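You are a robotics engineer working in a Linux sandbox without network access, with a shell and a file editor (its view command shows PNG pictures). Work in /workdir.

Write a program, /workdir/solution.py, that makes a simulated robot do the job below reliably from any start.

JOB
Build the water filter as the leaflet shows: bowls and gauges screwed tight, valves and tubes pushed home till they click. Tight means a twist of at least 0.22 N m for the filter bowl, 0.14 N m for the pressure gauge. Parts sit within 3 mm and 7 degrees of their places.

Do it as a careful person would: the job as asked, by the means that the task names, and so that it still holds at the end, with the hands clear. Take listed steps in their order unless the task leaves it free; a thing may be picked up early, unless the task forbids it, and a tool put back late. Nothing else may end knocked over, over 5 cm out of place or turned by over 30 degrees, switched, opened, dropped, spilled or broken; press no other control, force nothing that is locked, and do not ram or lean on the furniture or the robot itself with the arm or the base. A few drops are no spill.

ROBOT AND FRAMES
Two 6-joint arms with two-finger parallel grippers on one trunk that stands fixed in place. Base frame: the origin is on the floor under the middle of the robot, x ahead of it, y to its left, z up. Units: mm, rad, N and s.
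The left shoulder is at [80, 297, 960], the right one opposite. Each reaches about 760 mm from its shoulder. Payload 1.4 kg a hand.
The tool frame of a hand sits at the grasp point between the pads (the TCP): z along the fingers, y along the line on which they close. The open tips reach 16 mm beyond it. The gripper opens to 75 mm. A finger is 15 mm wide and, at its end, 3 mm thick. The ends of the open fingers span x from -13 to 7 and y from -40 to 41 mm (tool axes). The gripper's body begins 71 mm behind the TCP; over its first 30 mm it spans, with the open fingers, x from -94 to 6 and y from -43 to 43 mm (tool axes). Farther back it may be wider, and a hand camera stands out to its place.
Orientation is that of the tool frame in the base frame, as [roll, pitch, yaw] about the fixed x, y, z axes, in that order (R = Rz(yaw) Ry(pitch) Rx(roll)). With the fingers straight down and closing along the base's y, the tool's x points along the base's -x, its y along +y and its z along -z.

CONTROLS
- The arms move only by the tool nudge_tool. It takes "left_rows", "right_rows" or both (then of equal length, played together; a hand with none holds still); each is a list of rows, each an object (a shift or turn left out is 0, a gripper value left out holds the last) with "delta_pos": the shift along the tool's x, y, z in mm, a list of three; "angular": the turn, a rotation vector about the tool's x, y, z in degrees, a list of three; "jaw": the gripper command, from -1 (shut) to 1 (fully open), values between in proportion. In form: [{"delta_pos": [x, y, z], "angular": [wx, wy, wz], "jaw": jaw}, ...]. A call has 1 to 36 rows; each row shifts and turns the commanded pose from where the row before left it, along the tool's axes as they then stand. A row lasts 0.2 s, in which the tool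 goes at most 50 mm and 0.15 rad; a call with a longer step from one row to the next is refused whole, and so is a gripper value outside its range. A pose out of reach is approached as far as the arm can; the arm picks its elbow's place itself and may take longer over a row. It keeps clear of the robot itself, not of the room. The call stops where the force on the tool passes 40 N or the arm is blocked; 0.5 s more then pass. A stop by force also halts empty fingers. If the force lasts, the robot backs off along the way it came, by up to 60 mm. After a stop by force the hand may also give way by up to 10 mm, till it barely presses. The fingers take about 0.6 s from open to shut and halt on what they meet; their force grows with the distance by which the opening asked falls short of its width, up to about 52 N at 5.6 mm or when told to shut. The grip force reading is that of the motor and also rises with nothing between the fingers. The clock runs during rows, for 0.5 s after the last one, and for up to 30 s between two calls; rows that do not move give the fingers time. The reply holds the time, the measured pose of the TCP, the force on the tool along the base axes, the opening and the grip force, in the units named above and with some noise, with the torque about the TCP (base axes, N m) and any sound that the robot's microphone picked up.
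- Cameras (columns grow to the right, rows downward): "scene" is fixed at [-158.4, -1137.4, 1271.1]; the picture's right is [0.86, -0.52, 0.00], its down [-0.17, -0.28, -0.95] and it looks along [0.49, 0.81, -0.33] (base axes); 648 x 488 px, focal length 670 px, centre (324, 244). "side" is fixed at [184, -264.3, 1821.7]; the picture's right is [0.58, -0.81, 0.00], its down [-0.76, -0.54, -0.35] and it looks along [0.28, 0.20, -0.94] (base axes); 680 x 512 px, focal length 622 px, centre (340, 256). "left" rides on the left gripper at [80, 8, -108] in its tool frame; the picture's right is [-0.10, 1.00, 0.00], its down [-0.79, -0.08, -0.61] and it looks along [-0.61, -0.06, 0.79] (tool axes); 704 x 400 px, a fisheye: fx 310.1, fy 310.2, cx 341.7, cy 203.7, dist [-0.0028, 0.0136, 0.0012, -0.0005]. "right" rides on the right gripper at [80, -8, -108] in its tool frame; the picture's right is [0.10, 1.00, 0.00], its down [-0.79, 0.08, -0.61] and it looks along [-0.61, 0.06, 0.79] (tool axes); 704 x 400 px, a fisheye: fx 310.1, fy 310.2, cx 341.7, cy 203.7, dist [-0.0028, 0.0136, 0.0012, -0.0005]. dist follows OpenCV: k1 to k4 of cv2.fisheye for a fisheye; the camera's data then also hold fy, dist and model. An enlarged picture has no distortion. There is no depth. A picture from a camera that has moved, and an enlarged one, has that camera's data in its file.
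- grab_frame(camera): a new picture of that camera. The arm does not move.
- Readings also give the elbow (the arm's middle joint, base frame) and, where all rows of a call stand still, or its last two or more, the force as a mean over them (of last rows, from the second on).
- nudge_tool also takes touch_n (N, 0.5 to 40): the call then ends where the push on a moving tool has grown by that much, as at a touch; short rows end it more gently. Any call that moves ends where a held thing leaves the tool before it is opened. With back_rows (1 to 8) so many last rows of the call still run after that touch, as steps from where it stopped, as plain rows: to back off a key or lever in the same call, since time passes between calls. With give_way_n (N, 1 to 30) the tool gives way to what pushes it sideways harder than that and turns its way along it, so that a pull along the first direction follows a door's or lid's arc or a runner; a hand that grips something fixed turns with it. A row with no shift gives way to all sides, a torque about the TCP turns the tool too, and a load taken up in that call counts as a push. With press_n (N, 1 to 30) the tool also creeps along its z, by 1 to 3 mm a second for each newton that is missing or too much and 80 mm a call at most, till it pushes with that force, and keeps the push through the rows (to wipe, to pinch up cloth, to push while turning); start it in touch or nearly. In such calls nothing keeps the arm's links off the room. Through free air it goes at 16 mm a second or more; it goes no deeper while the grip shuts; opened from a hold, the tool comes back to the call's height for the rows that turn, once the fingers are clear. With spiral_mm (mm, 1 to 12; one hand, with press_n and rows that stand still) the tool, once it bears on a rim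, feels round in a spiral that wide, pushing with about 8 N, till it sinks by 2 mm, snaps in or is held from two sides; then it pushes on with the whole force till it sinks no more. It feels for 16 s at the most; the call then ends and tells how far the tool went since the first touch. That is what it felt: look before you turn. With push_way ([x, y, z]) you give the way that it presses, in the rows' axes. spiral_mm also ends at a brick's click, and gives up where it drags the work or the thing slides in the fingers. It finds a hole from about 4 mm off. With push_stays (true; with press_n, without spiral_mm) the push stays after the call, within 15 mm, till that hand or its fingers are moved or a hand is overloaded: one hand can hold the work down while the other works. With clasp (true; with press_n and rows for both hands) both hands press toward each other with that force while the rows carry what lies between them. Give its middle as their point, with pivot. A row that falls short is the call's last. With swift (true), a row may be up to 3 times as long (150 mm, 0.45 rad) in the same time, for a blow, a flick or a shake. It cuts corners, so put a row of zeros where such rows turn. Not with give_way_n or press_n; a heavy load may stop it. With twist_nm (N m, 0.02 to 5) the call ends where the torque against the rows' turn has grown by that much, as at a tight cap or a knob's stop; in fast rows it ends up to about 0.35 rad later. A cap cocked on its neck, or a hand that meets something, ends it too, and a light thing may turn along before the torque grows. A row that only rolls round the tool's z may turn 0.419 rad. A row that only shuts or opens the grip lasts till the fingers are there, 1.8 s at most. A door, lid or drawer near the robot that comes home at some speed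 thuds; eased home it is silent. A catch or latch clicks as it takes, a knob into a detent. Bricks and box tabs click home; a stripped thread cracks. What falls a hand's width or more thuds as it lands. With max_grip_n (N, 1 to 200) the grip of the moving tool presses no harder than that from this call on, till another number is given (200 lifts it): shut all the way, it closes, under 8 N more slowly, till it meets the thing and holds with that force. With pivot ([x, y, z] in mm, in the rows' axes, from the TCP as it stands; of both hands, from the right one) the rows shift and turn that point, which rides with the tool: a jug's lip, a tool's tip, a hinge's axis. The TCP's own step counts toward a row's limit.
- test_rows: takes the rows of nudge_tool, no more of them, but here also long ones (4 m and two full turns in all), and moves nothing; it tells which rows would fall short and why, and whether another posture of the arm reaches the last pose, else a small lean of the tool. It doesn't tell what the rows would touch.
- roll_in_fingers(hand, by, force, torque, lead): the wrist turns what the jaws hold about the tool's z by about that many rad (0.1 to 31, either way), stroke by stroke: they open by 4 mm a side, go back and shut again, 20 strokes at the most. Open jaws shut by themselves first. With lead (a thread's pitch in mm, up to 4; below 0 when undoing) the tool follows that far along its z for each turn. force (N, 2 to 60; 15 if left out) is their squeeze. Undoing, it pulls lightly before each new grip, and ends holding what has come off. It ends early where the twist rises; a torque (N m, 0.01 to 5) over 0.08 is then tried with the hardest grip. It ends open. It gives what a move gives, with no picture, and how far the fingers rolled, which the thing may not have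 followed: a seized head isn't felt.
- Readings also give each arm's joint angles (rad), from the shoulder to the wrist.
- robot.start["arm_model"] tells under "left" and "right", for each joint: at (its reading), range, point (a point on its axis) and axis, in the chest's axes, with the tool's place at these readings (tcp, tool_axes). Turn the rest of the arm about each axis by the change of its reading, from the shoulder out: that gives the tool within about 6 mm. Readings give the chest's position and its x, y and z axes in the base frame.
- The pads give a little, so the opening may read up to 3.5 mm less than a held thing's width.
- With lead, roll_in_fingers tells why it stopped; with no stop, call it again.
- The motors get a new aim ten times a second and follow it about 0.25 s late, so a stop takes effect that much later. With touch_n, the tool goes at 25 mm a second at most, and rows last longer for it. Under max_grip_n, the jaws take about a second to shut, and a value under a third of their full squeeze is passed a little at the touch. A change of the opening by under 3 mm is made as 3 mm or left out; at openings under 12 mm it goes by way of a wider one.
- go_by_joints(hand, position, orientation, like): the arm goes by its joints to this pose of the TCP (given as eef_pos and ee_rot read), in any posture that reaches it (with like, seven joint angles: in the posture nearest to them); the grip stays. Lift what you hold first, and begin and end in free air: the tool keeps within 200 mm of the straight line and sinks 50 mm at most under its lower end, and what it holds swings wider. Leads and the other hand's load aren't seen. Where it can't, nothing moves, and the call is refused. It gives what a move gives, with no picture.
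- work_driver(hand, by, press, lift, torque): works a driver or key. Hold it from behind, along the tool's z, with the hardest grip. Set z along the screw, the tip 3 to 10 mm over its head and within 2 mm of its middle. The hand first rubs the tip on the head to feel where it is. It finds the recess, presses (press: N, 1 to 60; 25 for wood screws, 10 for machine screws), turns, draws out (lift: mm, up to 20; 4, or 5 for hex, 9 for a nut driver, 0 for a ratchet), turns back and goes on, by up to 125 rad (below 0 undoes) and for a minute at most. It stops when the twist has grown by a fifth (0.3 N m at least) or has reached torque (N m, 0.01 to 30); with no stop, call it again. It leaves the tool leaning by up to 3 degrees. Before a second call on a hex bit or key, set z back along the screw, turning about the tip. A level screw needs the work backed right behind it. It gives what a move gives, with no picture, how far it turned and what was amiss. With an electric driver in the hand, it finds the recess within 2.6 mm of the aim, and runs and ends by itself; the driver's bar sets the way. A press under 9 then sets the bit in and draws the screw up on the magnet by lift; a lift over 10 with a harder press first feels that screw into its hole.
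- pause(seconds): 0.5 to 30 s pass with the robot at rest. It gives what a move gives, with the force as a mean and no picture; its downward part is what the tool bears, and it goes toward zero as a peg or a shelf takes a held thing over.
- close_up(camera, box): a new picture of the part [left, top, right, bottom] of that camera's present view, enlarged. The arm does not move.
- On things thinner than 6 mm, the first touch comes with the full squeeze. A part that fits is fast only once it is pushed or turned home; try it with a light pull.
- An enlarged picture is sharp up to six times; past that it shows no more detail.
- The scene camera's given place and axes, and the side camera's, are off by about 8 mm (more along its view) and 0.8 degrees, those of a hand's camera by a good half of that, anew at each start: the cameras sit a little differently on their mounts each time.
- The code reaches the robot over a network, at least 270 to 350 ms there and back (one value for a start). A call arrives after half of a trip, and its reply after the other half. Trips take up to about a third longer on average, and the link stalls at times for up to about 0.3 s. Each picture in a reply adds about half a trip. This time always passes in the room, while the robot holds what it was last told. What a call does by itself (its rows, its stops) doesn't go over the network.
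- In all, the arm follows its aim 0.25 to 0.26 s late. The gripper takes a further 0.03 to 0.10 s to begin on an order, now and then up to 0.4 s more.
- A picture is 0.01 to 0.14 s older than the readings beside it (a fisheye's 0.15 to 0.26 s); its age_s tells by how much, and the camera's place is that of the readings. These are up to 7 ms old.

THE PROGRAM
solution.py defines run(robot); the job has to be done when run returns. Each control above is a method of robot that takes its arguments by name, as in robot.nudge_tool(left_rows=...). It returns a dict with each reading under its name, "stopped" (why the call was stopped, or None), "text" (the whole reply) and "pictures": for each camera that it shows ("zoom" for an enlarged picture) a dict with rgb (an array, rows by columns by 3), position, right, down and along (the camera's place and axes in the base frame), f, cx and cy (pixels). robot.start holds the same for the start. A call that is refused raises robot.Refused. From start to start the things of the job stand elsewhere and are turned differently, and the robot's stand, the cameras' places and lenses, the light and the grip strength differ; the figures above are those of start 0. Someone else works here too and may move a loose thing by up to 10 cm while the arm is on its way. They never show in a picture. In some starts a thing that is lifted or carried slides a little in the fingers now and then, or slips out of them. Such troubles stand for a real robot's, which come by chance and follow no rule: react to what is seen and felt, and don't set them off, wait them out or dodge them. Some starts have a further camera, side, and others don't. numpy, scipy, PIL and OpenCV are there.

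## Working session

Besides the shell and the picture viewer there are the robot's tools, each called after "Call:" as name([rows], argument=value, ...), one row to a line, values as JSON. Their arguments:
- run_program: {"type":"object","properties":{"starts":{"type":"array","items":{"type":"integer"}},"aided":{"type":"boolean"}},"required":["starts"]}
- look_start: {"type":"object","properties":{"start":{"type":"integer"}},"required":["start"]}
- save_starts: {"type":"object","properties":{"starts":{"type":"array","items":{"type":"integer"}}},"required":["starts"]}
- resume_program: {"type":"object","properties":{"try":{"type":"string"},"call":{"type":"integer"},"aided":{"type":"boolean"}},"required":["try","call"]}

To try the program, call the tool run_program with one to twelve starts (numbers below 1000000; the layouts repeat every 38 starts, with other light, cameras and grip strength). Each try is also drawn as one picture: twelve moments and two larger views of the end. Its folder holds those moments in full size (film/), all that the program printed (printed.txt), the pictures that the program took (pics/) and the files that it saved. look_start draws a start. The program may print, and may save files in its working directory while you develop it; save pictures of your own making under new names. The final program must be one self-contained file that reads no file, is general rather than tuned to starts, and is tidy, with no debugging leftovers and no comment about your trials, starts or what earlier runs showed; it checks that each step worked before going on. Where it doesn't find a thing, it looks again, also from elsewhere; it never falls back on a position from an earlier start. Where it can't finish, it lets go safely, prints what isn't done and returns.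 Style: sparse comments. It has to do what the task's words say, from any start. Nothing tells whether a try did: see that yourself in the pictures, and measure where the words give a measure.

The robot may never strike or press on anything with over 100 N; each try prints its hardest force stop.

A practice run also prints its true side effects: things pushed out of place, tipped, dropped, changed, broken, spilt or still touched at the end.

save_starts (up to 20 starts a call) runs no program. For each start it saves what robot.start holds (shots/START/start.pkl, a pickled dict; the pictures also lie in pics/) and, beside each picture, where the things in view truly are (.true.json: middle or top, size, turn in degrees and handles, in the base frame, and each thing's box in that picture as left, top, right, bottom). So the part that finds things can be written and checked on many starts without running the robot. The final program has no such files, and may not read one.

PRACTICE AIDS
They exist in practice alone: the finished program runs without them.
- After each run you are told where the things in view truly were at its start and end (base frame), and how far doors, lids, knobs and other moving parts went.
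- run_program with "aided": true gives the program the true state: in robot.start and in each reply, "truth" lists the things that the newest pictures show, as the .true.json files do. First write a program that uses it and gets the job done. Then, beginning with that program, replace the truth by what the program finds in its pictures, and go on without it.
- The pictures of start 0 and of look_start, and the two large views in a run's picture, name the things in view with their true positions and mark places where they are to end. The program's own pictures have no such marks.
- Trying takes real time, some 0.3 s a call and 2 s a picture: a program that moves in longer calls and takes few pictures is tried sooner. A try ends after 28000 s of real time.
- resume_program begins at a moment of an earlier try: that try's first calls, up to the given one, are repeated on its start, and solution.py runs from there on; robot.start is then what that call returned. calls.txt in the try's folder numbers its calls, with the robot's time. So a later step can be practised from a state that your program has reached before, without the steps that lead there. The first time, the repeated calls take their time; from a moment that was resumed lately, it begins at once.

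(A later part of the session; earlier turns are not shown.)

```bash
cd /workdir; cat dev/p6_plan.py dev/p7_hand.py | head -c 29000
```

```text
# ---------------------------------------------------------------- choosing grasps

Move = collections.namedtuple('Move', 'cost arm grip heading goal last')


class Seat:
    """Where a part is to end, and heights above that: where it enters its fitting, up to where it then
    slides freely, where it is brought in, and where it is let go."""

    def __init__(self, kind, at, z, entry, free, lift, drop=0.0):
        self.kind, self.T, self.begun, self.part, self.strokes = kind, shift(*at, z), None, None, []
        self.entry, self.free, self.lift, self.drop = entry, free, lift, drop

    @property
    def turns(self):
        return self.strokes[-1][0] if self.strokes else 0.0

    def holds(self, T):
        return norm((T - self.T)[:2, 3]) < 20


def steps():
    """The leaflet's steps, in order."""
    return [[Seat(GASKET, p, DECK, 19.4, 9, 45, drop=9) for p in NECKS],
            [Seat(k, p, NECK_TOP, 15.1, 0, 30) for k, p in zip(CARTRIDGES, NECKS)],
            [Seat(BOWL, p, DECK + 6, 13.4, 8.7, 112, drop=8) for p in NECKS],
            [Seat(GAUGE, p, DECK, 10.8, 5, 26) for p in STUDS],
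            [Seat(k, p, DECK + 4, 15.7, 1, 35) for k, p in zip(VALVES, STUBS)],
            [Seat(k, p, DECK + 34, 18, 2, 48) for k, p in zip(TUBES, STUBS)]]


def penalty(margin, least, poor, good):
    """What a small margin costs: little down to a poor one, then steeply more."""
    want = np.maximum((good - margin) / (good - poor), 0)
    return np.where(margin > least, 3 * want ** 2 + 25 * np.maximum(want - 1, 0), np.inf)


@functools.cache
def possible(kind):
    """Which grasps leave the hand clear of the part itself."""
    free = np.zeros(kind.grasps.shape[:2], bool)
    for k, width in enumerate(kind.widths):
        poses = [(kind.grasps[k], width + 1, 0.2), (kind.grasps[k] @ shift(z=-15), width + SPARE, 1)]
        free[k] = np.all([clearance(apply(T, hand_balls(gap, 0)[:, :3]), hand_balls(gap, 0)[:, 3], [kind.at(np.eye(4))], -1e3) > least
                          for T, gap, least in poses], 0)
    return free


class Planner:
    """Finds the way of a part to its seat, by up to three rests on the bench."""

    def __init__(self, bench, part):
        self.bench, self.part, self.kind = bench, part, part.kind
        steep = np.minimum(abs(self.kind.tilts), abs(np.pi - self.kind.tilts))
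        self.each = (1 + 0.3 * steep ** 2 + 8 * (self.kind.levels > self.kind.height))[:, None]

    def over_bench(self, T):
        sunk = min(apply(T, part_balls(self.kind)[:, :3])[:, 2].min(), 0)
        free, up = possible(self.kind).copy(), (shift(z=-sunk) @ T @ self.kind.grasps)[..., 2, :]
        for width in np.unique(self.kind.widths):
            balls, some = hand_balls(width + SPARE, 0), self.kind.widths == width
            free[some] &= (up[some] @ np.c_[balls[:, :3], np.ones(len(balls))].T - balls[:, 3]).min(-1) > 0.5
        return free

    def reach(self, T, allowed, lift=30.0):
        """Cost of each hand, grip and heading for the part at T, by the joints alone."""
        cost, tools = np.full((2, *allowed.shape), np.inf), T @ self.kind.grasps[allowed]
        for side, arm in enumerate(self.bench.arms):
            margin = slack(arm.joints(tools))
            some = margin > 0.03
            for way in (shift(z=lift) @ tools[some], tools[some] @ shift(z=-STANDOFF)):
                margin[some] = np.minimum(margin[some], slack(arm.joints(way)) + 0.02)
            snagged = sum((norm(tools[:, :3, 3] - S[:3, 3]) < 70) & (np.sum(tools[:, :3, :3] * S[:3, :3], (1, 2)) > 2.85) for S in arm.snags)
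            cost[side][allowed] = penalty(margin, 0.03, 0.1, 0.45) + 3 * snagged
        return cost

    def crowding(self, T, cost, ways, weight=1.0):
        """Adds the cost of what stands near the hand at T and after these moves (up, back)."""
        for side, arm in enumerate(self.bench.arms):
            bodies = self.bench.bodies(self.part) + [WALL, arm.stand]
            for width in np.unique(self.kind.widths):
                some = np.isfinite(cost[side]) & (self.kind.widths == width)[:, None]
                if some.any():
                    tools = T @ self.kind.grasps[some]
                    room = [clearance(*arm.balls(arm.joints(shift(z=up) @ tools @ shift(z=-back)), width + (SPARE if up == 0 else 0)),
                                      bodies, -4, 12) for up, back in ways]
                    cost[side][some] += weight * penalty(np.min(room, 0), -1.5, 1.5, 10)
        return cost

    def handling(self, T, lift=30.0):
        ways = [(0, 0), (0, STANDOFF / 2), (0, STANDOFF), (lift / 2, 0), (lift, 0)]
        allowed = self.over_bench(T)
        if self.kind is GASKET and T[2, 3] < 20:
            # a ring squashes in the grip, and the fingertips must not meet its rack as they follow
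            tips = apply(T @ self.kind.grasps, hand_balls(37, 0)[:, :3])
            allowed &= clearance(tips, 0, self.bench.furniture, -1e3) > 0
        return self.crowding(T, self.reach(T, allowed, lift), ways)

    def hidden(self, T):
        """Whether something stands between the camera and the part at T, just before each grasp."""
        eyes, middle = (T @ self.kind.grasps @ shift(z=-STANDOFF) @ camera_mount(0))[..., None, :3, 3], apply(T, self.kind.middle)
        return clearance(middle + (eyes - middle) * np.linspace(0.3, 0.9, 8)[:, None], 0, self.bench.bodies(self.part), -99) < 0

    def finishing(self, seat):
        cost = self.handling(shift(z=seat.drop) @ seat.T, seat.lift - seat.drop) + 1.5 * self.each
        tilts = self.kind.tilts[:, None]
        # a push should be straight and short; a tube seen end-on and a ring seen edge-on are hard to place
        if self.kind in TUBES:
            cost += 0.06 * (self.kind.levels[:, None] - 48) + 25 * np.maximum(0.15 - tilts, 0)
        return cost + (self.kind in VALVES + TUBES) * 3 * tilts ** 2 + (self.kind is GASKET) * 40 * np.maximum(tilts - 0.45, 0)

    def wrench(self, T):
        """The arm, the first grasp and the clockwise angle of the strokes that best screw the part at T."""
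        allowed, ways = self.over_bench(T) & (self.kind.widths == self.kind.widths.min())[:, None], [(0, 0), (0, STANDOFF / 2), (0, STANDOFF)]
        cost = [self.crowding(S, self.reach(S, allowed, 0.0), ways, 6.0) for S in T @ rz(np.array([0, 5, 10]) * DEG)]
        cost, spans = np.stack(cost, -1).reshape(2, -1, 72), np.arange(4, 22)
        worst = np.maximum.accumulate([np.roll(cost, k, -1) for k in range(22)])[spans]
        total = worst + 90 / spans[:, None, None, None] + 2 * self.each
        span, side, grip, heading = best = np.unravel_index(np.argmin(total), total.shape)
        if np.isinf(total[best]):
            raise Trouble('no way to turn it')
        return self.bench.arms[side], rz(5 * heading * DEG) @ self.kind.grasps[grip, 0], 5 * spans[span] * DEG

    def rests(self, lying, step):
        """Free places to put the part down: poses, their rough costs, and the cost of using them."""
        kind, radius = self.kind, self.kind.widths.max() / 2
        x, y = grid(np.arange(BENCH_X[0] + radius + 22, 200, step), np.arange(-480, 481, step + 10))
        ways = [rz(a) @ rest for rest in kind.rests if abs(rest[2, 2]) < 0.5 for a in HEADINGS[::2]] if lying else [shift()]
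        for way in ways:
            allowed = self.over_bench(way) if lying or kind.round else np.repeat(self.over_bench(way).any(1)[:, None], 24, 1)
            axis = np.c_[x, y, 0 * x + 3][:, None] + apply(way, np.outer(np.linspace(0, kind.height, 5), Z)) * [1, 1, 0]
            room = clearance(axis, radius, self.bench.bodies(self.part), -1e3, 60)
            edge = np.minimum(axis[..., 0] - BENCH_X[0], BENCH_Y[1] - abs(axis[..., 1])).min(1)
            for k in np.flatnonzero((room > 16) & (edge > radius + 20)):
                T = shift(x[k], y[k]) @ way
                cost, price = self.reach(T, allowed), 1 + lying + 20 / room[k] + 40 / edge[k] + 8 * (kind in TUBES)
                for j in range(0, 24, 24 if lying or kind.round else 2):
                    yield T @ rz(HEADINGS[j]), np.where(self.over_bench(way) if j == 0 else possible(kind), np.roll(cost, -j, -1), np.inf), price

    def spare(self, arm):
        """Where the held part can be put down as it is held: where it came from, or else at a free place in easy reach."""
        homes, foot = [] if self.kind in TUBES else [self.part.home], arm.base(arm.x)[:2, 3]
        others = (T @ rz(a) for lying in (False, True)
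                  for T, *_ in sorted(self.rests(lying, 60), key=lambda r: r[2] + abs(norm(r[0][:2, 3] - foot) - 400) / 100)
                  for a in HEADINGS[:24 if self.kind.round else 1])
        for T in itertools.chain(homes, others):
            q = arm.joints(shift(z=[0, 30]) @ T @ inv(arm.load[1]))
            if slack(q).min() > 0.03 and clearance(*arm.balls(q), self.bench.obstacles(arm), -4).min() > 0:
                return T
        raise Trouble('no place to put it down')

    def pinching(self, arm, T, gap):
        """The least margin (about mm) of each tool pose: in reach, clear of all, and meeting the part from opposite sides."""
        pads = np.array([(x, y, z) for y in np.arange(-gap / 2, gap / 2, 1.5) for x in (-3, 4) for z in (13, 9, 3, -5)])
        points = apply(T, pads)
        depth, rows = self.part.gap(points), np.arange(len(T))
        touch = np.array([points[rows, np.argmax(np.where(depth < 0, s * pads[:, 1], -99) - depth, 1)] + s * T[:, :3, 1] for s in (1, -1)])
        a, b = unit(self.part.gap(touch[:, :, None] + np.eye(3)) - self.part.gap(touch[:, :, None] - np.eye(3)))
        square = np.minimum(np.sum(unit(touch[0] - touch[1]) * (a - b), 1), np.sum(T[:, :3, 1] * (a - b), 1)) / 2
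        margins = [-depth.min(1), 30 * (square - 0.8), 6 - 13 * norm(a + b)]
        for back in (0, 15, STANDOFF):
            q = arm.joints(T @ shift(z=-back))
            balls = arm.balls(q, gap)
            margins += [25 * slack(q), clearance(*balls, self.bench.bodies(self.part) + [WALL, arm.stand], -1), clearance(*balls, [self.part], -99) - 2]
        return np.min(margins, 0)

    def pinch(self, arm):
        """For a part that no planned grip can take: a grasp and an opening that will do to draw it along the bench, or None."""
        centre, rng, found = self.part.centre, self.bench.rng, []
        out = centre - arm.base(arm.x)[:3, 3]
        for gap in np.minimum(self.kind.widths.min() + np.array([SPARE, 24, 42]), OPEN):
            best = np.array([[np.arctan2(out[1], out[0]), 0.7, 0, *centre]])
            for scale in np.outer(0.75 ** np.arange(11), [0.5, 0.3, 0.8, self.part.radius / 2, self.part.radius / 2, 8]):
                tries = np.vstack([best, best[rng.integers(len(best), size=700)] + scale * rng.standard_normal((700, 6))])
                T = shift(*tries[:, 3:].T) @ aim(*tries[:, :3].T) @ shift(z=-10)
                margin = self.pinching(arm, T, gap)
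                best = tries[np.argsort(-margin)[:20]]
            found.append((margin.max(), inv(self.part.T) @ T[margin.argmax()], gap))
        margin, grasp, gap = max(found, key=lambda f: f[0] - 0.02 * f[2])
        return (grasp, gap) if margin > 0.3 else None

    def drag(self, arm):
        """Two shifts: one draws the pinched part to a roomier place in easier reach, the other also sets it down there."""
        part, ends = self.part, self.bench.rng.uniform(-130, 130, (400, 1, 3)) * [1, 1, 0]
        low = apply(part.T, part_balls(self.kind)[:, :3])[:, 2].min()
        ways = shift(*np.moveaxis(np.hstack([ends * np.linspace(0.1, 1, 8)[:, None] + 4 * Z, ends + (2 - low) * Z]), -1, 0))
        q, at = arm.joints(ways @ arm.T), part.centre + ends[:, 0]
        room = clearance(*arm.balls(q, None, (part, inv(arm.T) @ part.T)), self.bench.obstacles(arm, part), -99)
        cost = abs(norm((at - arm.base(arm.x)[:3, 3])[:, :2]) - 420) / 10 - room.mean(1) / 2 - room[:, -1] / 2
        edge = np.minimum(at[:, 0] - BENCH_X[0], BENCH_Y[1] - abs(at[:, 1])) - part.radius
        cost[(slack(q).min(1) < 0) | (room.min(1) < -1) | (edge < 20)] = np.inf
        if np.isinf(cost.min()):
            raise Trouble(f'no way to draw the {self.kind.name} in')
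        return ways[cost.argmin(), -2:]

    def plan(self, seat):
        """The next move, with the cost of all that remain."""
        def least(cost):
            return cost.min(-1, keepdims=True) if self.kind.round else cost

        spins = np.array([0, 7.5 * DEG][:1 + self.kind.round])
        # a ring that hangs on its neck is only set right, not taken off
        hangs = self.kind is GASKET and seat.holds(self.part.T)
        start = np.concatenate([self.handling(T, 8.0 if hangs else 30.0) + 4 * self.hidden(T) for T in self.part.T @ rz(spins)], -1)
        end = self.finishing(seat)
        stages = [([], 4.5), (self.rests(False, 40), 11), (self.rests(True, 90), 18), (self.rests(True, 47), np.inf)]
        poses, costs, prices, exact = [seat.T], [end], [0.0], {0}
        for rests, extra in [([], np.inf)] if hangs else stages:
            for T, cost, price in rests:
                if np.isfinite(cost).any():
                    poses.append(T), costs.append(cost.astype(np.float32)), prices.append(price)
            table = np.array([least(c) for c in costs], np.float32)
            for _ in range(80):
                # onward[n][k]: the least cost from resting at place k, with n more moves at most
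                onward = [np.r_[0, [np.inf] * (len(poses) - 1)]]
                leave = [table[0]]
                for _ in range(3):
                    onward.append(np.r_[0, (table[1:] + self.each + leave[-1]).min((1, 2, 3), initial=np.inf) + prices[1:]])
                    leave.append((table + onward[-1][:, None, None, None]).min(0))
                here, way = least(start), []
                for n in (3, 2, 1, 0):
                    total = here + self.each + leave[n]
                    grip = np.unravel_index(np.argmin(total), total.shape)
                    way.append((total[grip], grip, int(np.argmin(table[(slice(None), *grip)] + onward[n]))))
                    here = table[way[-1][2]]
                    if way[-1][2] == 0:
                        break
                rough = {k for *_, k in way} - exact
                if not rough or np.isinf(way[0][0]):
                    break
                for k in rough:
                    costs[k] = self.handling(poses[k])
                    table[k] = least(costs[k])
                exact |= rough
            total, (side, grip, heading), k = way[0]
            if not rough and total < least(end).min() + extra:
                take, put = (c[side, grip].argmin() if self.kind.round else heading for c in (start, costs[k]))
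                take = np.add.outer(spins, HEADINGS).flat[take]
                return Move(total, self.bench.arms[side], grip, take, poses[k] @ rz(HEADINGS[put] - take), k == 0)
        raise Trouble('no way to take it there')


# ---------------------------------------------------------------- handling

class Hands(Bench):
    """Takes parts, carries them and puts them down."""

    def refresh(self, arm, part):
        """Looks at a part and its neighbours from above. Returns whether all are where they were."""
        near = [p for p in self.parts if p.T is not None and not p.fitted and norm(p.centre - part.centre) < 170]
        before = [p.centre for p in near]
        self.face(arm, part.centre, 250)
        view = arm.look(corners(part.centre, 150))
        self.review(arm, view)
        for p in sorted(near, key=lambda p: p is part):
            if p.T is not None:
                p.doubt = 3.0
                self.see(arm, view, p, [p.T], 0.6, 0.7)
        return all(p.T is not None and norm(p.centre - c) < 6 for p, c in zip(near, before))

    def come_to(self, arm, part, grasp, gap):
        """Looks at the part from just before a grasp, and brings the open fingers round it."""
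        back = shift(z=-STANDOFF)
        self.use(arm)
        self.travel(arm, arm.joints(part.T @ grasp @ back), gap)
        part.home = part.T
        for part.doubt in (4.0, 1.5, 1.0):
            arm.settle(part.T @ grasp @ back, 3.0)
            view = arm.look(corners(part.centre, 1.1 * part.radius + 12))
            if not self.see(arm, view, part, [part.T], 0.36):
                part.T = None
            if part.T is None or norm(between(part.home, part.T)[3:]) > 20 * DEG:
                raise Trouble(f'the {part.kind.name} is not as it was')
            if part.doubt < 4 and norm(between(arm.T, part.T @ grasp @ back)[:3]) < 5:
                break
        self.reach_in(arm, part.T @ grasp)

    def draw_in(self, part):
        """Draws a part that lies too far out, or too close to something, to a better place. It is then to be looked for anew."""
        for arm in sorted(self.arms, key=lambda a: norm(part.centre - a.base(a.x)[:3, 3])):
            hold = Planner(self, part).pinch(arm)
            if hold:
                self.come_to(arm, part, *hold)
                along, down = Planner(self, part).drag(arm)
                arm.grip(min(part.kind.force, 25.0))
                start = arm.T
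                if not (arm.line(shift(z=3) @ start, 2.0) or arm.line(along @ start, 6.0)):
                    arm.line(down @ start, 4.0, free=False)
                part.T = arm.T @ inv(start) @ part.T
                arm.relax()
                arm.relax(hold[1])
                arm.line(arm.T @ shift(z=-STANDOFF))
                break
        part.home, part.T, part.fallen = part.T, None, part.fallen or not hold

    def take(self, arm, part, grip, heading):
        kind = part.kind
        self.come_to(arm, part, rz(heading) @ kind.grasps[grip, 0], min(kind.widths[grip] + SPARE, OPEN))
        arm.grip(kind.force)
        arm.load, part.home, part.T = (part, inv(arm.T) @ part.T), part.T, None
        part.gripped = part.taken = arm.load[1]
        if not kind.widths[grip] * (0.5 if kind is GASKET else 0.95) - 4 < arm.gap < kind.widths[grip] + 4:
            arm.load = None
            raise Trouble(f'the fingers missed the {kind.name}')
        if not self.at_neck(arm):
            self.lift(arm, self.held(arm)[2, 3] + 1)
            self.check_grip(arm)

    def lift(self, arm, least=0.0):
        """Raises the held part straight up, clear of the manifold's fittings. One that will not come is let go."""
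        part, (x, y, z) = arm.load[0], self.held(arm)[:3, 3]
        clear = (100 + 50 * (part.kind is BOWL)) * (MANIFOLD.gap([x, y, 10]) < 0)
        if z < max(clear, least):
            part.fast = bool(arm.line(shift(z=30) @ arm.T, free=False) or self.held(arm)[2, 3] < z + 13)
            if part.fast:
                self.let_go(arm)
                raise Trouble(f'the {part.kind.name} does not come up')
        if self.held(arm)[2, 3] < clear:
            arm.line(shift(z=clear - self.held(arm)[2, 3]) @ arm.T)

    def reach_in(self, arm, goal):
        arm.settle(goal @ shift(z=-14), 2.0)
        arm.settle(goal, 1.2)

    def held(self, arm):
        return arm.T @ arm.load[1]

    def squashed(self, arm):
        return arm.load[0].kind is GASKET and arm.gap < 51

    def at_neck(self, arm):
        """Whether the hand holds a ring that has sprung round on a neck; lifted far off it, it drops."""
        x, y, z = self.held(arm)[:3, 3]
        return arm.load[0].kind is GASKET and not self.squashed(arm) and norm(np.subtract(NECKS, (x, y))).min() < 20 and z < 66

    def look_held(self, arm, extra=()):
        return arm.look(np.vstack([apply(self.held(arm), part_balls(arm.load[0].kind)[:, :3]), corners(arm.T[:3, 3], 50), *extra]))

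    def see_held(self, arm, view, prior=None, least=10):
        """Corrects how the part lies in the fingers. Every fit starts from how it was gripped, lest errors add up."""
        part, pivot = arm.load[0], arm.T[:3, 3]
        view.T, view.contrast = arm.camera(arm.x), 0.01
        if prior is None:
            prior = spread([2, 0.5, 2], [1, 6, 1], arm.T) if part.kind is GASKET else spread([0.8, 0.5, 0.8], [1, 1, 1], arm.T)
        T = arm.T @ part.gripped
        fit = view.fit([part.at(T)], self.bodies() + arm.own()[:1], pivot, spun(prior, part.kind, T))
        if fit.share < 0.4 + 0.015 * norm(fit.step[:3]) or fit.count < least or self.squashed(arm):
            return 0.0
        if part.kind is not GAUGE or norm(fit.step[:3]) > 2:
            arm.load = part, inv(arm.T) @ motion(fit.step, pivot) @ T
        return fit.share

    def measure_grip(self, arm):
        """Finds out, where the held part shows all round, whether it has slid. Returns whether it was seen."""
        if self.squashed(arm):
            return False
        part, view = arm.load[0], self.look_held(arm)
        close = self.see_held(arm, view, None if part.kind is GASKET else spread([1.5, 1, 1.5], [1.2, 2.5, 1.2], arm.T))
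        load = arm.load
        wide = close < 0.9 and self.see_held(arm, view, spread([5, 1, 5], [2, 9, 2], arm.T), 20) > max(close + 0.1, 0.55)
        arm.load = arm.load if wide else load
        part.gripped = arm.load[1]
        return bool(close or wide)

    def check_grip(self, arm):
        self.measure_grip(arm)
        part, now = arm.load
        if norm((inv(now) - inv(part.taken))[:3, 3]) > 6.5:
            raise Trouble(f'the {part.kind.name} has slid in the fingers')

    def let_go(self, arm):
        """Opens the fingers a little and backs them off."""
        arm.relax()
        part = arm.load[0]
        part.T, arm.load = self.held(arm), None
        arm.relax(min(max(arm.gap, part.kind.widths.min()) + SPARE, OPEN))
        arm.line(arm.T @ shift(z=-STANDOFF))

    def bring(self, arm, T):
        self.travel(arm, arm.joints(T @ inv(arm.load[1])))

    def lower(self, arm, goal, height):
        """Takes the held part's lower end straight to a height above its goal."""
        return arm.line(shift(*(goal[:3, 3] + height * Z - self.held(arm)[:3, 3])) @ arm.T, 4.0, free=False)

    def put_down(self, arm, T):
        part = arm.load[0]
        self.bring(arm, shift(z=30) @ T)
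        self.measure_grip(arm)
        arm.settle(shift(z=8) @ T @ inv(arm.load[1]), 1.5)
        self.lower(arm, T, -3)
        self.let_go(arm)
        part.T = part.home = shift(*(part.centre - apply(T, part.middle))[:2]) @ T
        part.fallen = False

    def look_over(self, arm, at):
        """Looks at the held part and the manifold round a place, and corrects what is known of both."""
        view = self.look_held(arm, [[(0, np.clip(at[1] + y, -180, 180), DECK) for y in (-120, 120)], corners(at, 60)])
        self.fix(arm, view, at)
        return self.see_held(arm, view)

    def align(self, arm, goal, tolerance=4.0, rise=9.0):
        """Brings the held part to a pose over the manifold."""
        for _ in range(6):
            arm.settle(goal @ inv(arm.load[1]), tolerance, arm.load[1][:3, 3], rise)
            before = self.held(arm)
            seen = self.look_over(arm, goal[:3, 3] - 20 * Z) or self.measure_grip(arm)
            miss = between(self.held(arm), goal)
            if seen and norm(between(before, self.held(arm))[:3]) < 2 and norm(miss[:2]) < tolerance + 0.5 and norm(miss[3:]) < 3 * DEG:
                return
        if not seen or norm(miss[:2]) > 5:
            raise Trouble('the part could not be lined up')
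```

```bash
cd /workdir; cat dev/p8_job.py
```

```text
# ---------------------------------------------------------------- the job

# where to try a fitting, in turn: along the camera's line of sight, which is known least well, and across it
TRIES = [spot for r, first in ((1.3, 0), (2.4, 0), (1.3, 0.5), (3.2, 0.5))
         for spot in [(0, 0)] * 2 + [(1.2 * r * np.cos(a), r * np.sin(a)) for a in (first + np.array([0, 3, 1, 4, 2, 5])) * 60 * DEG]]
# pitch, grip force, and the rise of the twist (N m) that counts as tight
THREADS = {BOWL: (3.0, 28.0, 0.26), GAUGE: (1.67, 20.0, 0.16)}


class Job(Hands):
    """Puts each part into its seat."""

    def __init__(self, robot):
        super().__init__(robot)
        self.steps = steps()

    def poise(self, arm, seat, goal):
        """Lines the held part up just over its fitting."""
        if seat.kind is GASKET:
            for above in range(9, -1, -3):
                if self.squashed(arm):
                    arm.line(shift(z=seat.entry + above) @ goal @ inv(arm.load[1]), 6.0)
                    arm.play([arm.command] * 2)
            if self.at_neck(arm) and arm.squeeze < 15:
                arm.grip(25.0)
            return self.align(arm, shift(z=seat.entry + 4.5) @ goal, rise=4.0)
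        arm.settle(shift(z=seat.lift) @ goal @ inv(arm.load[1]), 4.0)
        self.check_grip(arm)
        if seat.kind is BOWL:
            self.align(arm, shift(z=seat.lift - 5) @ goal, 2.2)
        self.align(arm, shift(z=seat.entry + 7) @ goal)

    def enter(self, arm, seat, goal):
        """Lowers the held part into its fitting; where it lands on the rim, it is tried a little aside."""
        depth, ring, look = min(seat.entry - seat.free, 7), seat.kind is GASKET, True
        inside = seat.entry - 0.55 * depth
        for count, (along, across) in enumerate(TRIES, 1):
            if look:
                self.poise(arm, seat, goal)
            sight = unit((goal - arm.camera(arm.x))[:3, 3] * [1, 1, 0])
            aim = shift(*(along * sight + across * np.cross(Z, sight) + (seat.entry - depth - 2) * Z)) @ goal
            arm.hop(aim @ inv(arm.load[1]), arm.load[1][:3, 3], (depth + 8) * Z, free=False)
            look = ring or count % 8 == 0 or (self.held(arm) - goal)[2, 3] < inside
            if look:
                arm.relax()
                seen = self.look_over(arm, goal[:3, 3]) or not ring or self.measure_grip(arm)
                off = between(goal, self.held(arm))
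                raised = off[2] + seat.kind.solids[0].r * norm(off[3:5])
                if seen and off[2] < inside and raised < seat.entry - 1.5 - ring and norm(off[:2]) < 7 and norm(off[3:5]) < 8 * DEG:
                    return
                arm.line(shift(z=seat.entry + 4 - off[2]) @ arm.T, 5.0)
                if ring:
                    self.measure_grip(arm)
        raise Trouble(f'the {seat.kind.name} does not go in')

    def push(self, arm, force):
        """Bears straight down on the held part, and eases off again."""
        lead, ramp = arm.lead(arm.q, arm.load[1][:3, 3], force), np.linspace(0, 1, int(force / 3) + 3)
        return arm.play([arm.q + u * lead for u in (*ramp[1:], 1, 1, 1, *ramp[-2::-1], 0)], free=False)

    def fit_gasket(self, arm, seat, goal):
        self.enter(arm, seat, goal)
        self.lower(arm, goal, seat.drop - 2)
        self.let_go(arm)

    def fit_cartridge(self, arm, seat, goal):
        self.enter(arm, seat, goal)
        self.lower(arm, goal, -3)
        self.push(arm, 6.0)
        self.let_go(arm)

    def fit_plug(self, arm, seat, goal):
        """A valve or a tube is pushed ever harder till it clicks."""
        self.enter(arm, seat, goal)
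        clicks = arm.clicks
        self.lower(arm, goal, seat.free - 1)
        for force in (6, 12, 17, 22, 27, 32, 36):
            self.push(arm, force)
            if arm.clicks > clicks:
                seat.begun.fast = True
                return self.let_go(arm)
        raise Trouble(f'the {seat.kind.name} does not click')

    def fit_threaded(self, arm, seat, goal):
        self.enter(arm, seat, goal)
        self.lower(arm, goal, seat.free - 1)
        self.let_go(arm)
        seat.begun.T, seat.strokes = shift(z=seat.free) @ seat.T, []

    def tighten(self, seat, part):
        """Takes a new hold of a part that stands on its thread, and screws it down."""
        arm, grasp, angle = Planner(self, part).wrench(part.T)
        self.use(arm)
        self.travel(arm, arm.joints(part.T @ grasp @ shift(z=-STANDOFF)), part.kind.widths.min() + SPARE + 2)
        self.fix(arm, self.look_seat(arm, part), part.centre)
        self.reach_in(arm, part.T @ grasp)
        tight, needed = 0, THREADS[part.kind][2]
        for _ in np.arange(0, 6.5, angle / (2 * np.pi)):
            turns, twist = self.stroke(arm, seat, grasp, angle)
            tight += turns > 2.4 and twist > np.median([t for n, t in seat.strokes if n <= 2.4]) + needed
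            if tight == 2:
                arm.line(arm.T @ shift(z=-STANDOFF))
                return arm
            arm.follow([arm.joints(part.T @ rz(-a) @ grasp) for a in np.linspace(angle, 0, 7)[1:]], 30.0)
            arm.settle(part.T @ grasp, 2.0)
        raise Trouble(f'the {part.kind.name} does not get tight')

    def stroke(self, arm, seat, grasp, angle):
        """Grips, turns and opens again; the pads slip once the part is well tight. Returns the turns so far and the twist."""
        part, (pitch, force, _), turns = seat.begun, THREADS[seat.kind], seat.turns + angle / (2 * np.pi)
        axis = apply(inv(grasp), grasp[2, 3] * Z)
        arm.grip(force * np.clip(1 + 0.3 * (turns - 3.6), 1, 1.5))
        if abs(arm.gap - part.kind.widths.min()) > 6:
            raise Trouble(f'the fingers missed the {part.kind.name}')
        way = [arm.joints(shift(z=-pitch * a / (2 * np.pi)) @ part.T @ rz(-a) @ grasp) for a in np.linspace(0, angle, 7)[1:]]
        aims = [q + arm.lead(q, axis, 2.5) for q in arm.paced(way, 20.0)]
        stopped = arm.play([*aims, aims[-1]], free=False)
        twist = arm.twist(axis)
        arm.relax()
        arm.relax(part.kind.widths.min() + SPARE + 2)
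        if stopped:
            raise Trouble(f'the hand was stopped while turning the {part.kind.name}')
        part.T = shift(z=-min(pitch * angle / (2 * np.pi), part.T[2, 3] - seat.T[2, 3])) @ part.T
        seat.strokes.append((turns, twist))
        return turns, twist

    def look_seat(self, arm, part):
        ends = [(0, np.clip(part.centre[1] + y, -180, 180), DECK) for y in (-110, 110)]
        return arm.look(np.vstack([corners(part.centre, part.radius + 10), ends]))

    def check(self, arm, seat, part, high=0.0):
        """Whether the part is seen in its seat, or up to so high above it. If not, it is noted as it was seen, or as lost."""
        seen = None
        for turn in range(4):
            part.T = shift(z=high / 2) @ seat.T
            if turn or norm(arm.T[:3, 3] - part.centre) > 200:
                self.face(arm, part.centre, 240, 0.3 + turn)
            view = self.look_seat(arm, part)
            if self.fix(arm, view, part.centre):
                view.contrast, prior = 0.01, spread([2.5, 2.5, 2.5 + high / 3], 0.5 if part.fast else 3) * (1 if turn < 2 else 8)
                fit = view.fit([part], self.bodies(part) + arm.own(), part.centre, spun(prior, part.kind, part.T))
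                # a gauge's case and a valve's glossy flank hardly stand out against the deck
                if fit.share > (0.35 if part.kind in [GAUGE, *VALVES] else 0.55) and fit.count > 25:
                    seen, rise = motion(fit.step, part.centre) @ part.T, np.clip(fit.step[2], -high / 2, high / 2)
                    if norm(fit.step[:3] - rise * Z) < 3 and norm(fit.step[3:]) < 6 * DEG:
                        part.T = shift(z=rise) @ part.T
                        return True
        part.home, part.T = seat.T, seen
        return False

    def choose(self, seat):
        """A part for the seat and its next move; where none can be taken as it lies, one is drawn in and there is no move yet."""
        self.survey()
        loose = [p for p in self.placed(seat.kind) if not p.fitted]
        others = [s for step in self.steps for s in step if s.kind is seat.kind and not s.part]
        free = [p for p in loose if seat.holds(p.T)] or [p for p in loose if not any(s.holds(p.T) for s in others)]
        for part in sorted(free, key=lambda p: norm(p.centre - seat.T[:3, 3])):
            if part.kind in TUBES and abs(part.T[2, 2]) < 0.5 and part.T[0, 2] < 0:
                # either end of a tube may go in; the nearer one suits the wrist
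                part.T = part.T @ shift(z=part.kind.height) @ rx(np.pi)
            with contextlib.suppress(Trouble):
                return part, Planner(self, part).plan(seat)
        if not free or seat.holds(free[0].T):
            raise Trouble(f'no {seat.kind.name} can be taken')
        part = free[self.rng.integers(len(free))]
        if self.refresh(self.arms[int(part.centre[1] < 0)], part):
            self.draw_in(part)
        return part, None

    def place(self, seat):
        """Takes a part to the seat, by way of rests on the bench if need be. Returns the arm that did it."""
        fit = (self.fit_gasket if seat.kind is GASKET else self.fit_cartridge if seat.kind in CARTRIDGES
               else self.fit_threaded if seat.kind in THREADS else self.fit_plug)
        for _ in range(8):
            part, move = self.choose(seat)
            if move and self.refresh(move.arm, part):
                move = Planner(self, part).plan(seat)
                self.take(move.arm, part, move.grip, move.heading)
                if move.last:
                    seat.begun = part
                    if not self.at_neck(move.arm):
                        self.bring(move.arm, shift(z=seat.lift) @ move.goal)
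                    fit(move.arm, seat, move.goal)
                    return move.arm
                self.put_down(move.arm, move.goal)
        raise Trouble('too many moves')

    def stays(self, arm, seat):
        """Whether an earlier try has left a part at the seat that need not be taken out again."""
        part, threaded = seat.begun, seat.kind in THREADS
        if not part or not seat.holds(part.home if part.T is None else part.T):
            return False
        sound = part.fast or (seat.turns < 6 if threaded else seat.kind not in VALVES + TUBES)
        return self.check(arm, seat, part, seat.free * threaded) and sound

    def fill(self, seat):
        arm = self.arms[int(seat.T[1, 3] < 0)]
        if not self.stays(arm, seat):
            arm = self.place(seat)
        if seat.kind in THREADS:
            arm = self.tighten(seat, seat.begun)
        if not self.check(arm, seat, seat.begun):
            raise Trouble(f'the {seat.kind.name} is not in its seat')
        seat.part, seat.begun.fitted = seat.begun, True
        for arm in self.arms:
            arm.snags = []

    def withdraw(self):
        """Puts down what a hand holds, and takes the hands off the work."""
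        for arm in self.arms:
            arm.snags.append(arm.T)
            with contextlib.suppress(Trouble, self.robot.Refused):
                if arm.load and self.at_neck(arm):
                    self.let_go(arm)
                if arm.load:
                    arm.relax()
                    self.lift(arm)
                    self.put_down(arm, Planner(self, arm.load[0]).spare(arm))
            with contextlib.suppress(Trouble, self.robot.Refused):
                if not arm.load:
                    self.back_off(arm)

    def attempt(self, work, *arguments):
        try:
            work(*arguments)
            return True
        except (Trouble, self.robot.Refused) as trouble:
            print(f'Trying again: {trouble}.')
            self.withdraw()
            return False

    def build(self):
        if not all(any(self.attempt(self.calibrate, arm) for _ in range(3)) for arm in self.arms):
            return
        self.survey()
        self.find_furniture()
        self.surveyed = True
        for step in self.steps:
            for _, seat, _ in itertools.product(range(4), step, range(2)):
                if not seat.part:
                    self.attempt(self.fill, seat)
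            if not all(seat.part for seat in step):
                return

    def park(self):
        for arm in self.arms:
            if arm.load:
                self.let_go(arm)
            self.travel(arm, self.rest_pose(arm))


def run(robot):
    job = Job(robot)
    job.build()
    any(job.attempt(job.park) for _ in range(3))
    left = [seat.kind.name for step in job.steps for seat in step if not seat.part]
    print('Not fitted: ' + ', '.join(left) + '.' if left else 'The water filter is built.')
```

```bash
cd /workdir; cat dev/p5_bench.py
```

```text
# ---------------------------------------------------------------- finding things and ways

STANDOFF, SPARE = 48.0, 13.0


def blobs(mask, least):
    _, _, stats, centres = cv2.connectedComponentsWithStats(mask.astype(np.uint8))
    return centres[1:][stats[1:, 4] >= least]


def corners(centre, radius):
    return centre + radius * np.vstack([np.eye(3), -np.eye(3)])


def manifold_guesses(view):
    """Poses of the manifold that three evenly spaced blue spots suggest."""
    spots, guesses = view.on_level(blobs(closeness(view.tint, PAINT['blue']) > 0.45, 6), 56.0)[:40], []
    for a, b in itertools.permutations(spots, 2):
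        miss = norm(spots - (a + b) / 2).min()
        if 115 < norm(a - b) < 215 and miss < 8 and a[1] - b[1] > abs(a[0] - b[0]):
            yaw = np.arctan2(b[0] - a[0], a[1] - b[1])
            guesses.append((miss + abs(norm(a - b) - 160) / 6, shift(*(a + b)[:2] / 2) @ rz(yaw) @ shift(-NECKS[1][0])))
    return [T for _, T in sorted(guesses, key=lambda g: g[0])[:8]]


def guesses(view, kind, rests, others, count, fallen):
    """The rest poses at which the picture's colours best suit this kind of part; a fallen one may lie on the manifold."""
    new = view.unexplained(others)
    maps = {p: cv2.GaussianBlur(closeness(view.tint, PAINT[p]) * new, (0, 0), 2) for p in {probe[-1] for probe in kind.probes}}
    anything = cv2.dilate(np.max(list(maps.values()), 0), np.ones((9, 9)))
    x, y = grid(np.arange(BENCH_X[0] + 10, BENCH_X[1] - 10, 5.0), np.arange(BENCH_Y[0] + 15, BENCH_Y[1] - 10, 5.0))
    z, poses, scores = level(x, y) * fallen, [], []
    for rest in rests:
        middle = apply(rest, [0, 0, kind.height / 2])
        p = np.c_[x, y, z] + middle
        uv = view.pixel(p)
        keep = view.shows(uv, 10) & (norm(p - view.T[:3, 3]) < 650)
        if kind is not GASKET:
            keep &= anything[tuple(np.clip(uv, 0, view.size - 1).astype(int).T[::-1])] > 0.4
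        keep[keep] = clearance(p[keep, None], 0, others, -10) > 3
        for yaw in np.arange(0, 360, 360 if abs(rest[2, 2]) > 0.7 else 10) * DEG * keep.any():
            T = rz(yaw) @ rest
            side = unit(np.cross(view.T[:3, 3] - p[keep], T[:3, 2]))
            toward, score = np.cross(T[:3, 2], side), 0
            for *at, ahead, aside, weight, paint in kind.probes:
                uv = view.pixel(p[keep] - middle + apply(T, at) + ahead * toward + aside * side)
                score += weight * view.shows(uv) * maps[paint][tuple(np.clip(uv, 0, view.size - 1).astype(int).T[::-1])]
            best = np.argsort(-score)[:300]
            poses += list(shift(x[keep][best], y[keep][best], z[keep][best]) @ T)
            scores += list(score[best] / sum(max(probe[-2], 0) for probe in kind.probes))
    chosen = []
    for k in np.argsort(scores)[::-1][:3000]:
        if scores[k] < 0.22 or len(chosen) == count:
            break
        here = apply(poses[k], kind.middle)
        if all(norm(apply(T, kind.middle) - here) > 0.6 * kind.radius for T in chosen):
            chosen.append(poses[k])
    return chosen


def looseness(part, T, mm):
    """How a resting part may be off: mostly along the bench, and turned if that shows."""
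    spin, tilt = 0.01 if part.kind.round and abs(T[2, 2]) > 0.7 else min(1.5 * mm, 10), 0.3 + mm / 15
    return spread([mm, mm, 0.4 + mm / 15], [tilt, tilt, spin])


def spun(prior, kind, T):
    """A round part's turn about its own axis does not show; a valve's may be a little off."""
    axis = np.outer(np.r_[0, 0, 0, T[:3, 2]], np.r_[0, 0, 0, T[:3, 2]])
    return (np.eye(6) - axis) @ prior @ (np.eye(6) - axis) + (not kind.round) * (3 * DEG) ** 2 * axis


def alike(kind, T, eye):
    """The rest poses that look much like T from the eye."""
    middle = apply(T, [0, 0, kind.height / 2])
    heading = np.arctan2(T[1, 2], T[0, 2])
    if kind is GASKET and not level(*middle[:2]):
        return [shift(*(eye + (middle - eye) * (eye[2] - r[2, 3] - 3) / (eye[2] - middle[2]))[:2]) @ r for r in kind.rests]
    if abs(T[2, 2]) > 0.7:
        return [T] if kind.round else list(T @ rz(HEADINGS[::4]))
    return [shift(*middle[:2], level(*middle[:2])) @ rz(heading + a) @ rest for rest in kind.rests if abs(rest[2, 2]) < 0.7
            for a in (0, np.pi)[:1 + (kind is BOWL)]]


def weigh(view, body, others, prior, clear=0.5):
    """Fits a body to the picture. Returns how well it is borne out (0 to 1), and the fit."""
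    fit = view.fit([body], others, body.centre, prior)
    shown, colour = view.cover(body.at(motion(fit.step, body.centre) @ body.T), others)
    return np.sqrt(fit.share * colour) * min(shown / clear, fit.count / 20, 1) - 0.005 * fit.strain, fit


class Bench:
    """What is known of the bench, and how the arms get about over it."""

    def __init__(self, robot):
        self.robot, self.rng = robot, np.random.default_rng(0)
        self.arms = [Arm(robot, 'left'), Arm(robot, 'right')]
        self.parts = [Part(k) for k in [GASKET] * 3 + [BOWL] * 3 + VALVES + TUBES + CARTRIDGES[::-1] + [GAUGE] * 2]
        self.leaflet = LEAFLET.at(shift(85))
        self.furniture = [MANIFOLD, self.leaflet]
        self.surveyed = False

    def bodies(self, *leave):
        return self.furniture + [p for p in self.parts if p.T is not None and p not in leave]

    def placed(self, kind):
        return [p for p in self.parts if p.kind is kind and p.T is not None]

    def obstacles(self, arm, *leave):
        other = self.arms[arm is self.arms[0]].frames(self.arms[arm is self.arms[0]].q)
        limbs = [Body([], other[-1], [box((-125, 105), (-65, 65), (-215, 16), 'any')]),
                 Body([], other[2], [Rod(60, 0, FORE + 40, 'any')])]
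        return self.bodies(*leave) + limbs + [arm.stand, WALL]

    # ---- ways

    def room(self, arm, q, gap=None):
        unseen = max([p.kind.height for p in self.lost()], default=0.0) if self.surveyed else 130.0
        return clearance(*arm.balls(q, gap, arm.load), self.obstacles(arm), unseen)

    def route(self, arm, goal, gap):
        """Joint waypoints to the goal that keep clear of everything; a load is carried low."""
        ends = np.array([arm.q, goal])
        tips, tight = arm.frames(ends)[-1][:, :3, 3], self.room(arm, ends, gap) - 1.5

        def clear(a, b):
            q = np.linspace(a, b, int(abs(b - a).max() / 0.04) + 2)
            need = (tight + 0.2 * norm(arm.frames(q)[-1][:, None, :3, 3] - tips)).min(1)
            return all((self.room(arm, q[k::3], gap) >= np.minimum(need[k::3], 22)).all() for k in range(min(3, len(q))))

        way = [goal] if clear(*ends) else self.detour(ends, clear)
        if arm.load:
            way = [q for a, b in zip([arm.q, *way], way) for q in np.linspace(a, b, int(abs(b - a).max() / 0.2) + 2)[1:]]
            for step, k in itertools.product((50, 50, 25, 25, 12), range(len(way) - 1)):
                q = arm.joints(shift(z=-step) @ arm.frames(way[k])[-1])
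                if slack(q) > 0.1 and self.room(arm, q[None], gap)[0] > 24 and clear([arm.q, *way][k], q) and clear(q, way[k + 1]):
                    way[k] = q
        return way

    def detour(self, ends, clear):
        for noise in (0.08, 0.25, 0.5):
            raised = np.c_[ends[:, 0], [[-0.25, 1.35, 1.3, 0, 0]] * 2]
            vias = ends + self.rng.uniform(0.1, 1, (24, 2, 1)) * (raised - ends) * self.rng.uniform(0.3, 1, (24, 2, 6))
            vias = np.clip(vias + self.rng.normal(0, noise, vias.shape), LOW + 0.1, HIGH - 0.1)
            near = [list(itertools.islice((v for v in sorted(vias[:, k], key=lambda v: norm(v - ends[k])) if clear(ends[k], v)), 8))
                    for k in (0, 1)]
            ways = [[a, ends[1]] for a in near[0]] + [[ends[0], b] for b in near[1]] + [[a, b] for a in near[0] for b in near[1]]
            for a, b in sorted(ways, key=lambda w: norm(np.diff([ends[0], *w, ends[1]], axis=0)).sum()):
                if clear(a, b):
                    return [a, b, ends[1]]
        raise Trouble('no free way')

    def travel(self, arm, goal, gap=None):
        """Moves to joint angles; the fingers take the given opening on the way."""
        way = self.route(arm, goal, None if gap is None else max(gap, arm.gap))
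        if arm.follow(way, 11.0 if arm.load else 36.0, gap=gap):
            raise Trouble('the arm met something on its way')

    def back_off(self, arm):
        """Takes an empty hand out of a tight place, each time by the roomiest straight way."""
        arm.relax(min(arm.gap + SPARE * (arm.squeeze > 3), OPEN))
        for _ in range(3):
            if self.room(arm, arm.q[None])[0] > 18:
                return
            back = -arm.T[:3, 2]
            ways = unit(np.vstack([back, Z, back + Z + self.rng.normal(0, 0.8, (40, 3))]))
            q = arm.joints(shift(*np.multiply.outer(ways.T, [6, 14, 26, 40])) @ arm.T)
            worth = self.room(arm, q).mean(1) + 3 * ways @ back + self.rng.normal(0, 0.5, len(ways)) - 99 * (slack(q).min(1) < 0.03)
            arm.follow(list(q[np.argmax(worth)]), 10.0)

    def rest_pose(self, arm):
        return np.array([0.75 * arm.side, -0.3, 1.6, 1.35, 0, 0])

    def use(self, arm):
        """Takes the other arm out of the way."""
        other = self.arms[arm is self.arms[0]]
        if abs(other.q - self.rest_pose(other)).max() > 0.1:
            self.travel(other, self.rest_pose(other))

    def face(self, arm, target, distance, whim=0.3):
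        """Moves to a pose from which the camera has a free view of the target; whim makes it vary."""
        self.use(arm)
        n, rand = 500, self.rng.uniform
        out = target - arm.base(arm.x)[:3, 3]
        T = aim(np.arctan2(out[1], out[0]) + rand(-1, 1, n), rand(-0.2, 1.0, n), rand(-1.2, 1.2, n))
        sight = (T @ arm.mount @ rx(rand(0.2, 0.5, n)))[:, :3, 2]
        eyes = target - sight * distance * rand(0.9, 1.3, (n, 1))
        T[:, :3, 3] = eyes - T[:, :3, :3] @ arm.mount[:3, 3]
        q = arm.joints(T)
        cost = 2 * sight[:, 2] + 0.15 * norm(q - arm.q) + norm(eyes - target) / distance + rand(0, whim, n)
        cost[(slack(q) < 0.15) | (sight[:, 2] > -0.4)] = np.inf
        for k in np.argsort(cost)[:min(60, np.isfinite(cost).sum())]:
            if self.room(arm, q[k:k + 1], OPEN)[0] > 24 and cast(eyes[k], sight[k:k + 1], self.bodies())[0] > norm(eyes[k] - target) - 70:
                return self.travel(arm, q[k])
        raise Trouble('no place to look from')

    # ---- seeing

    def fix(self, arm, view, pivot):
        """Corrects the arm's pose by what the picture shows of the manifold."""
        marks = [MANIFOLD] + [p for p in self.parts if p.fitted and p.kind in [BOWL, *VALVES]]
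        others = [b for b in self.bodies() if b not in marks] + arm.own()
        fit = view.fit(marks, others, pivot, 2 * arm.doubt(view, pivot) + spread(1, 0.2))
        if fit.share < 0.45 or fit.count < 25:
            return False
        arm.learn(view, pivot, fit, spread(0.25, 0.08))
        return True

    def around(self, arm, part, T):
        """What may hide the part or lie behind it; a tube stands in something."""
        foot = [STUMP.at(shift(*T[:2, 3]))] if part.kind in TUBES and T[2, 2] > 0.7 and T[2, 3] > 2 else []
        return self.bodies(part) + arm.own() + foot

    def see(self, arm, view, part, poses, least=0.5, clear=0.4):
        """Takes the best of these poses for the part, if the picture bears it out. A fallen part may lean on something."""
        fits = []
        for T, leaning in itertools.product(poses, range(1 + part.fallen)):
            pivot = apply(T, part.middle)
            noise = spun(spread(2 * part.doubt, 2 * part.doubt), part.kind, T) if leaning else looseness(part, T, part.doubt)
            prior = 2 * arm.doubt(view, pivot) + noise + spread(1.0, 0.5)
            worth, fit = weigh(view, part.at(T), self.around(arm, part, T), prior, clear)
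            worth -= 0.08 * leaning
            if worth > least and all(norm(p.centre - pivot - fit.step[:3]) > 10 for p in self.placed(part.kind) if p is not part):
                fits.append((worth * fit.count ** 0.3, fit, T, pivot, noise))
        if fits:
            _, fit, T, pivot, noise = max(fits, key=lambda f: f[0])
            part.T = motion(arm.learn(view, pivot, fit, noise + spread(0.5, 0.5)), pivot) @ T
            part.T = self.right_way(view, part, part.T, self.around(arm, part, T))
        return bool(fits)

    def vacant(self, p):
        inside = BENCH_X[0] + 5 < p[0] < BENCH_X[1] and abs(p[1]) < BENCH_Y[1] - 10
        return inside and all(body.gap(p) > -2 for body in self.bodies())

    def right_way(self, view, part, T, others):
        """Finds a valve's lever, and by it the upper end, toward which it reaches farther."""
        if part.kind.round:
            return T
        ways = T @ rz(HEADINGS)
        (count, found), down = np.transpose([view.agreement(part.at(way), others) for way in ways]), ways[:, 2, 0]
        likely = (3 + 0.025 * count[0]) * np.sum([HEADINGS == 0, down > 0.4], 0) - 999 * (down > 0.65) * (HEADINGS > 0)
        best = np.argmax(found - count / 2 + likely)
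        if part.sure and best == 0:
            return T
        T = ways[best]
        ways = [T, T @ shift(z=part.kind.height) @ rx(np.pi)]
        scores = [view.agreement(part.at(way), others)[1] + 4 * (way[2, 1] < -0.3 or way[2, 2] > 0.7) for way in ways]
        part.sure = abs(scores[0] - scores[1]) > 12
        return ways[np.argmax(scores)]

    def first_sight(self, arm):
        """Finds the manifold with this arm's camera, and the camera's colour balance."""
        view = arm.look(corners(np.zeros(3), 400))
        pixels = view.rgb[::4, ::4].reshape(-1, 3)
        bright = pixels[np.argsort(-pixels.min(1))[:len(pixels) // 25]]
        view.recolour(170 / np.median(bright, 0))
        fits = [(view.fit([MANIFOLD.at(T)], [LEAFLET.at(T @ shift(85))] + arm.own(), T[:3, 3], spread(18, 4)), T)
                for T in manifold_guesses(view)]
        fit, T = max(fits, key=lambda f: f[0].count * f[0].share, default=(Fit(), None))
        if fit.share < 0.5 or fit.count < 40:
            return False
        step, info = between(np.eye(4), motion(fit.step, T[:3, 3]) @ T), inv(spread(4, 1))
        arm.learn(view, np.zeros(3), Fit(step, info=info, pull=info @ step), spread(1, 0.2))
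        uv = view.pixel([(-40, y, DECK) for y in range(-120, 121, 8)])
        arm.balance = view.balance * 182 / np.quantile(sample(view.rgb, uv[None])[0], 0.6, 0)
        return True

    def see_fingers(self, arm, view):
        tool = copy.copy(view)
        tool.T, tool.ground = arm.eye(arm.x), 'any'
        H = arm.seeming(arm.eye, tool.T, np.zeros(3), arm.x)[1]
        fit = tool.fit([hand_body(arm.gap).at(np.eye(4))], [], np.zeros(3), 2 * H @ arm.P @ H.T + spread(0.7, 0.2))
        if fit.share > 0.5:
            arm.learn(tool, np.zeros(3), fit, spread(0.8, 1.0), arm.eye)
            view.T = arm.camera(arm.x)
        return fit.share > 0.5

    def calibrate(self, arm):
        self.use(arm)
        for heading, shoulder in [(-0.55, -0.3), (-0.3, -0.45), (-0.85, -0.4), (-0.5, 0.0), (0.0, -0.5)]:
            self.travel(arm, np.array([heading * arm.side, shoulder, 1.35 - shoulder, 1.4, 0, 0]), OPEN)
            if self.first_sight(arm):
                break
        else:
            raise Trouble('the manifold is not to be seen')
        fixes = fingers = 0
        for _ in range(14):
            with contextlib.suppress(Trouble):
                self.face(arm, np.array([0, self.rng.uniform(-60, 60), 30]), 300, 3.0)
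            view = arm.look(np.vstack([corners(np.zeros(3), 130), corners(arm.T[:3, 3], 45)]))
            fingers += self.see_fingers(arm, view)
            fixes += self.fix(arm, view, np.zeros(3))
            if fixes >= 6 and fingers >= 2:
                break
        if fixes < 4:
            raise Trouble('the manifold is not seen well enough')
        self.see_leaflet(arm, arm.look(np.array([(60, -260, 0), (60, 260, 0), (170, 0, 130)])))

    def search(self, arm, view, least, thorough):
        """Looks for the lost parts in a wide picture, and makes sure of each in an enlarged one."""
        eye = view.T[:3, 3]
        for kind in dict.fromkeys(p.kind for p in self.lost()):
            missing, found = sorted((p for p in self.lost() if p.kind is kind), key=lambda p: not p.fallen), []
            part, fallen = missing[0], missing[0].fallen
            usual = [r for r in kind.rests if fallen or any(abs(r[2, 2] - p.home[2, 2]) < 0.3 for p in missing)]
            for guess in guesses(view, kind, kind.rests if thorough else usual, self.bodies() + arm.own(), len(missing) + 2, fallen):
                for T in alike(kind, guess, eye) if kind is BOWL else [guess]:
                    pivot = apply(T, kind.middle)
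                    prior = arm.doubt(view, pivot) + looseness(part, T, 7)
                    worth, fit = weigh(view, kind.at(T), self.around(arm, part, T), prior, least + 0.2)
                    odd = 0.12 * all(abs(T[2, 2] - r[2, 2]) > 0.3 for r in usual)
                    found.append((worth - odd, least + odd, motion(fit.step * [1, 1, 0, 0, 0, 1], pivot) @ T))
            for worth, needed, T in sorted(found, key=lambda f: -f[0]):
                if missing and worth > least - 0.1 and self.vacant(apply(T, kind.middle)):
                    missing[0].doubt, missing[0].sure = 5.0, kind.round
                    closer = arm.look(corners(apply(T, kind.middle), 1.2 * kind.radius + 15))
                    if self.see(arm, closer, missing[0], alike(kind, T, eye), needed, least + 0.2):
                        missing.pop(0)

    def review(self, arm, view):
        """Forgets loose parts that should show plainly in the picture and do not."""
        for part in self.parts:
            if part.T is not None and not part.fitted and norm(part.centre - view.T[:3, 3]) < 420:
                others = self.around(arm, part, part.T)
                if view.cover(part, others)[0] > 0.8:
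                    prior = 2 * arm.doubt(view, part.centre) + looseness(part, part.T, 5)
                    if weigh(view, part, others, prior)[0] < 0.3:
                        part.home, part.T = part.T, None

    def lost(self):
        return [p for p in self.parts if p.T is None and not any(arm.load and arm.load[0] is p for arm in self.arms)]

    def survey(self):
        """Looks over the bench until every part is found."""
        places = np.array([(x, y * s, 20) for s in (1, -1) for x, y in ((-120, 110), (-130, 380), (110, 390))], float)
        if self.surveyed and self.lost():
            near = self.lost()[0].home[:3, 3]
            places = np.vstack([[*near[:2], 20], places[np.argsort(norm(places - near))]])
        for turn, place in itertools.product(range(4), places):
            if not self.lost():
                break
            arm = self.arms[int(place[1] < 0)]
            with contextlib.suppress(Trouble):
                self.face(arm, place, 360 - 30 * turn, 0.3 + turn)
                view = arm.look(corners(place, 220))
                self.review(arm, view)
                self.search(arm, view, max(0.62 - 0.05 * turn, 0.5), turn > 0)

    def find_furniture(self):
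        """Places the rack under the gaskets and the holder round the tubes."""
        for body, kinds, across in ((RACK, [GASKET], 90), (HOLDER, TUBES, 0)):
            spots = [p.T[:3, 3] for p in self.parts if p.kind in kinds and p.T is not None and p.T[2, 3] > 2]
            if len(spots) > 1:
                a, b = max(itertools.combinations(spots, 2), key=lambda ends: norm(ends[0] - ends[1]))
                self.furniture.append(body.at(shift(*(a + b)[:2] / 2) @ rz(np.arctan2(b[1] - a[1], b[0] - a[0]) + across * DEG)))

    def see_leaflet(self, arm, view):
        pivot = self.leaflet.T[:3, 3]
        fit = view.fit([self.leaflet], [MANIFOLD] + arm.own(), pivot, spread([6, 20, 0.3], [0.1, 0.1, 2]))
        if fit.share > 0.5 and fit.count > 25:
            self.leaflet.T = motion(fit.step * [1, 1, 0, 0, 0, 1], pivot) @ self.leaflet.T
```

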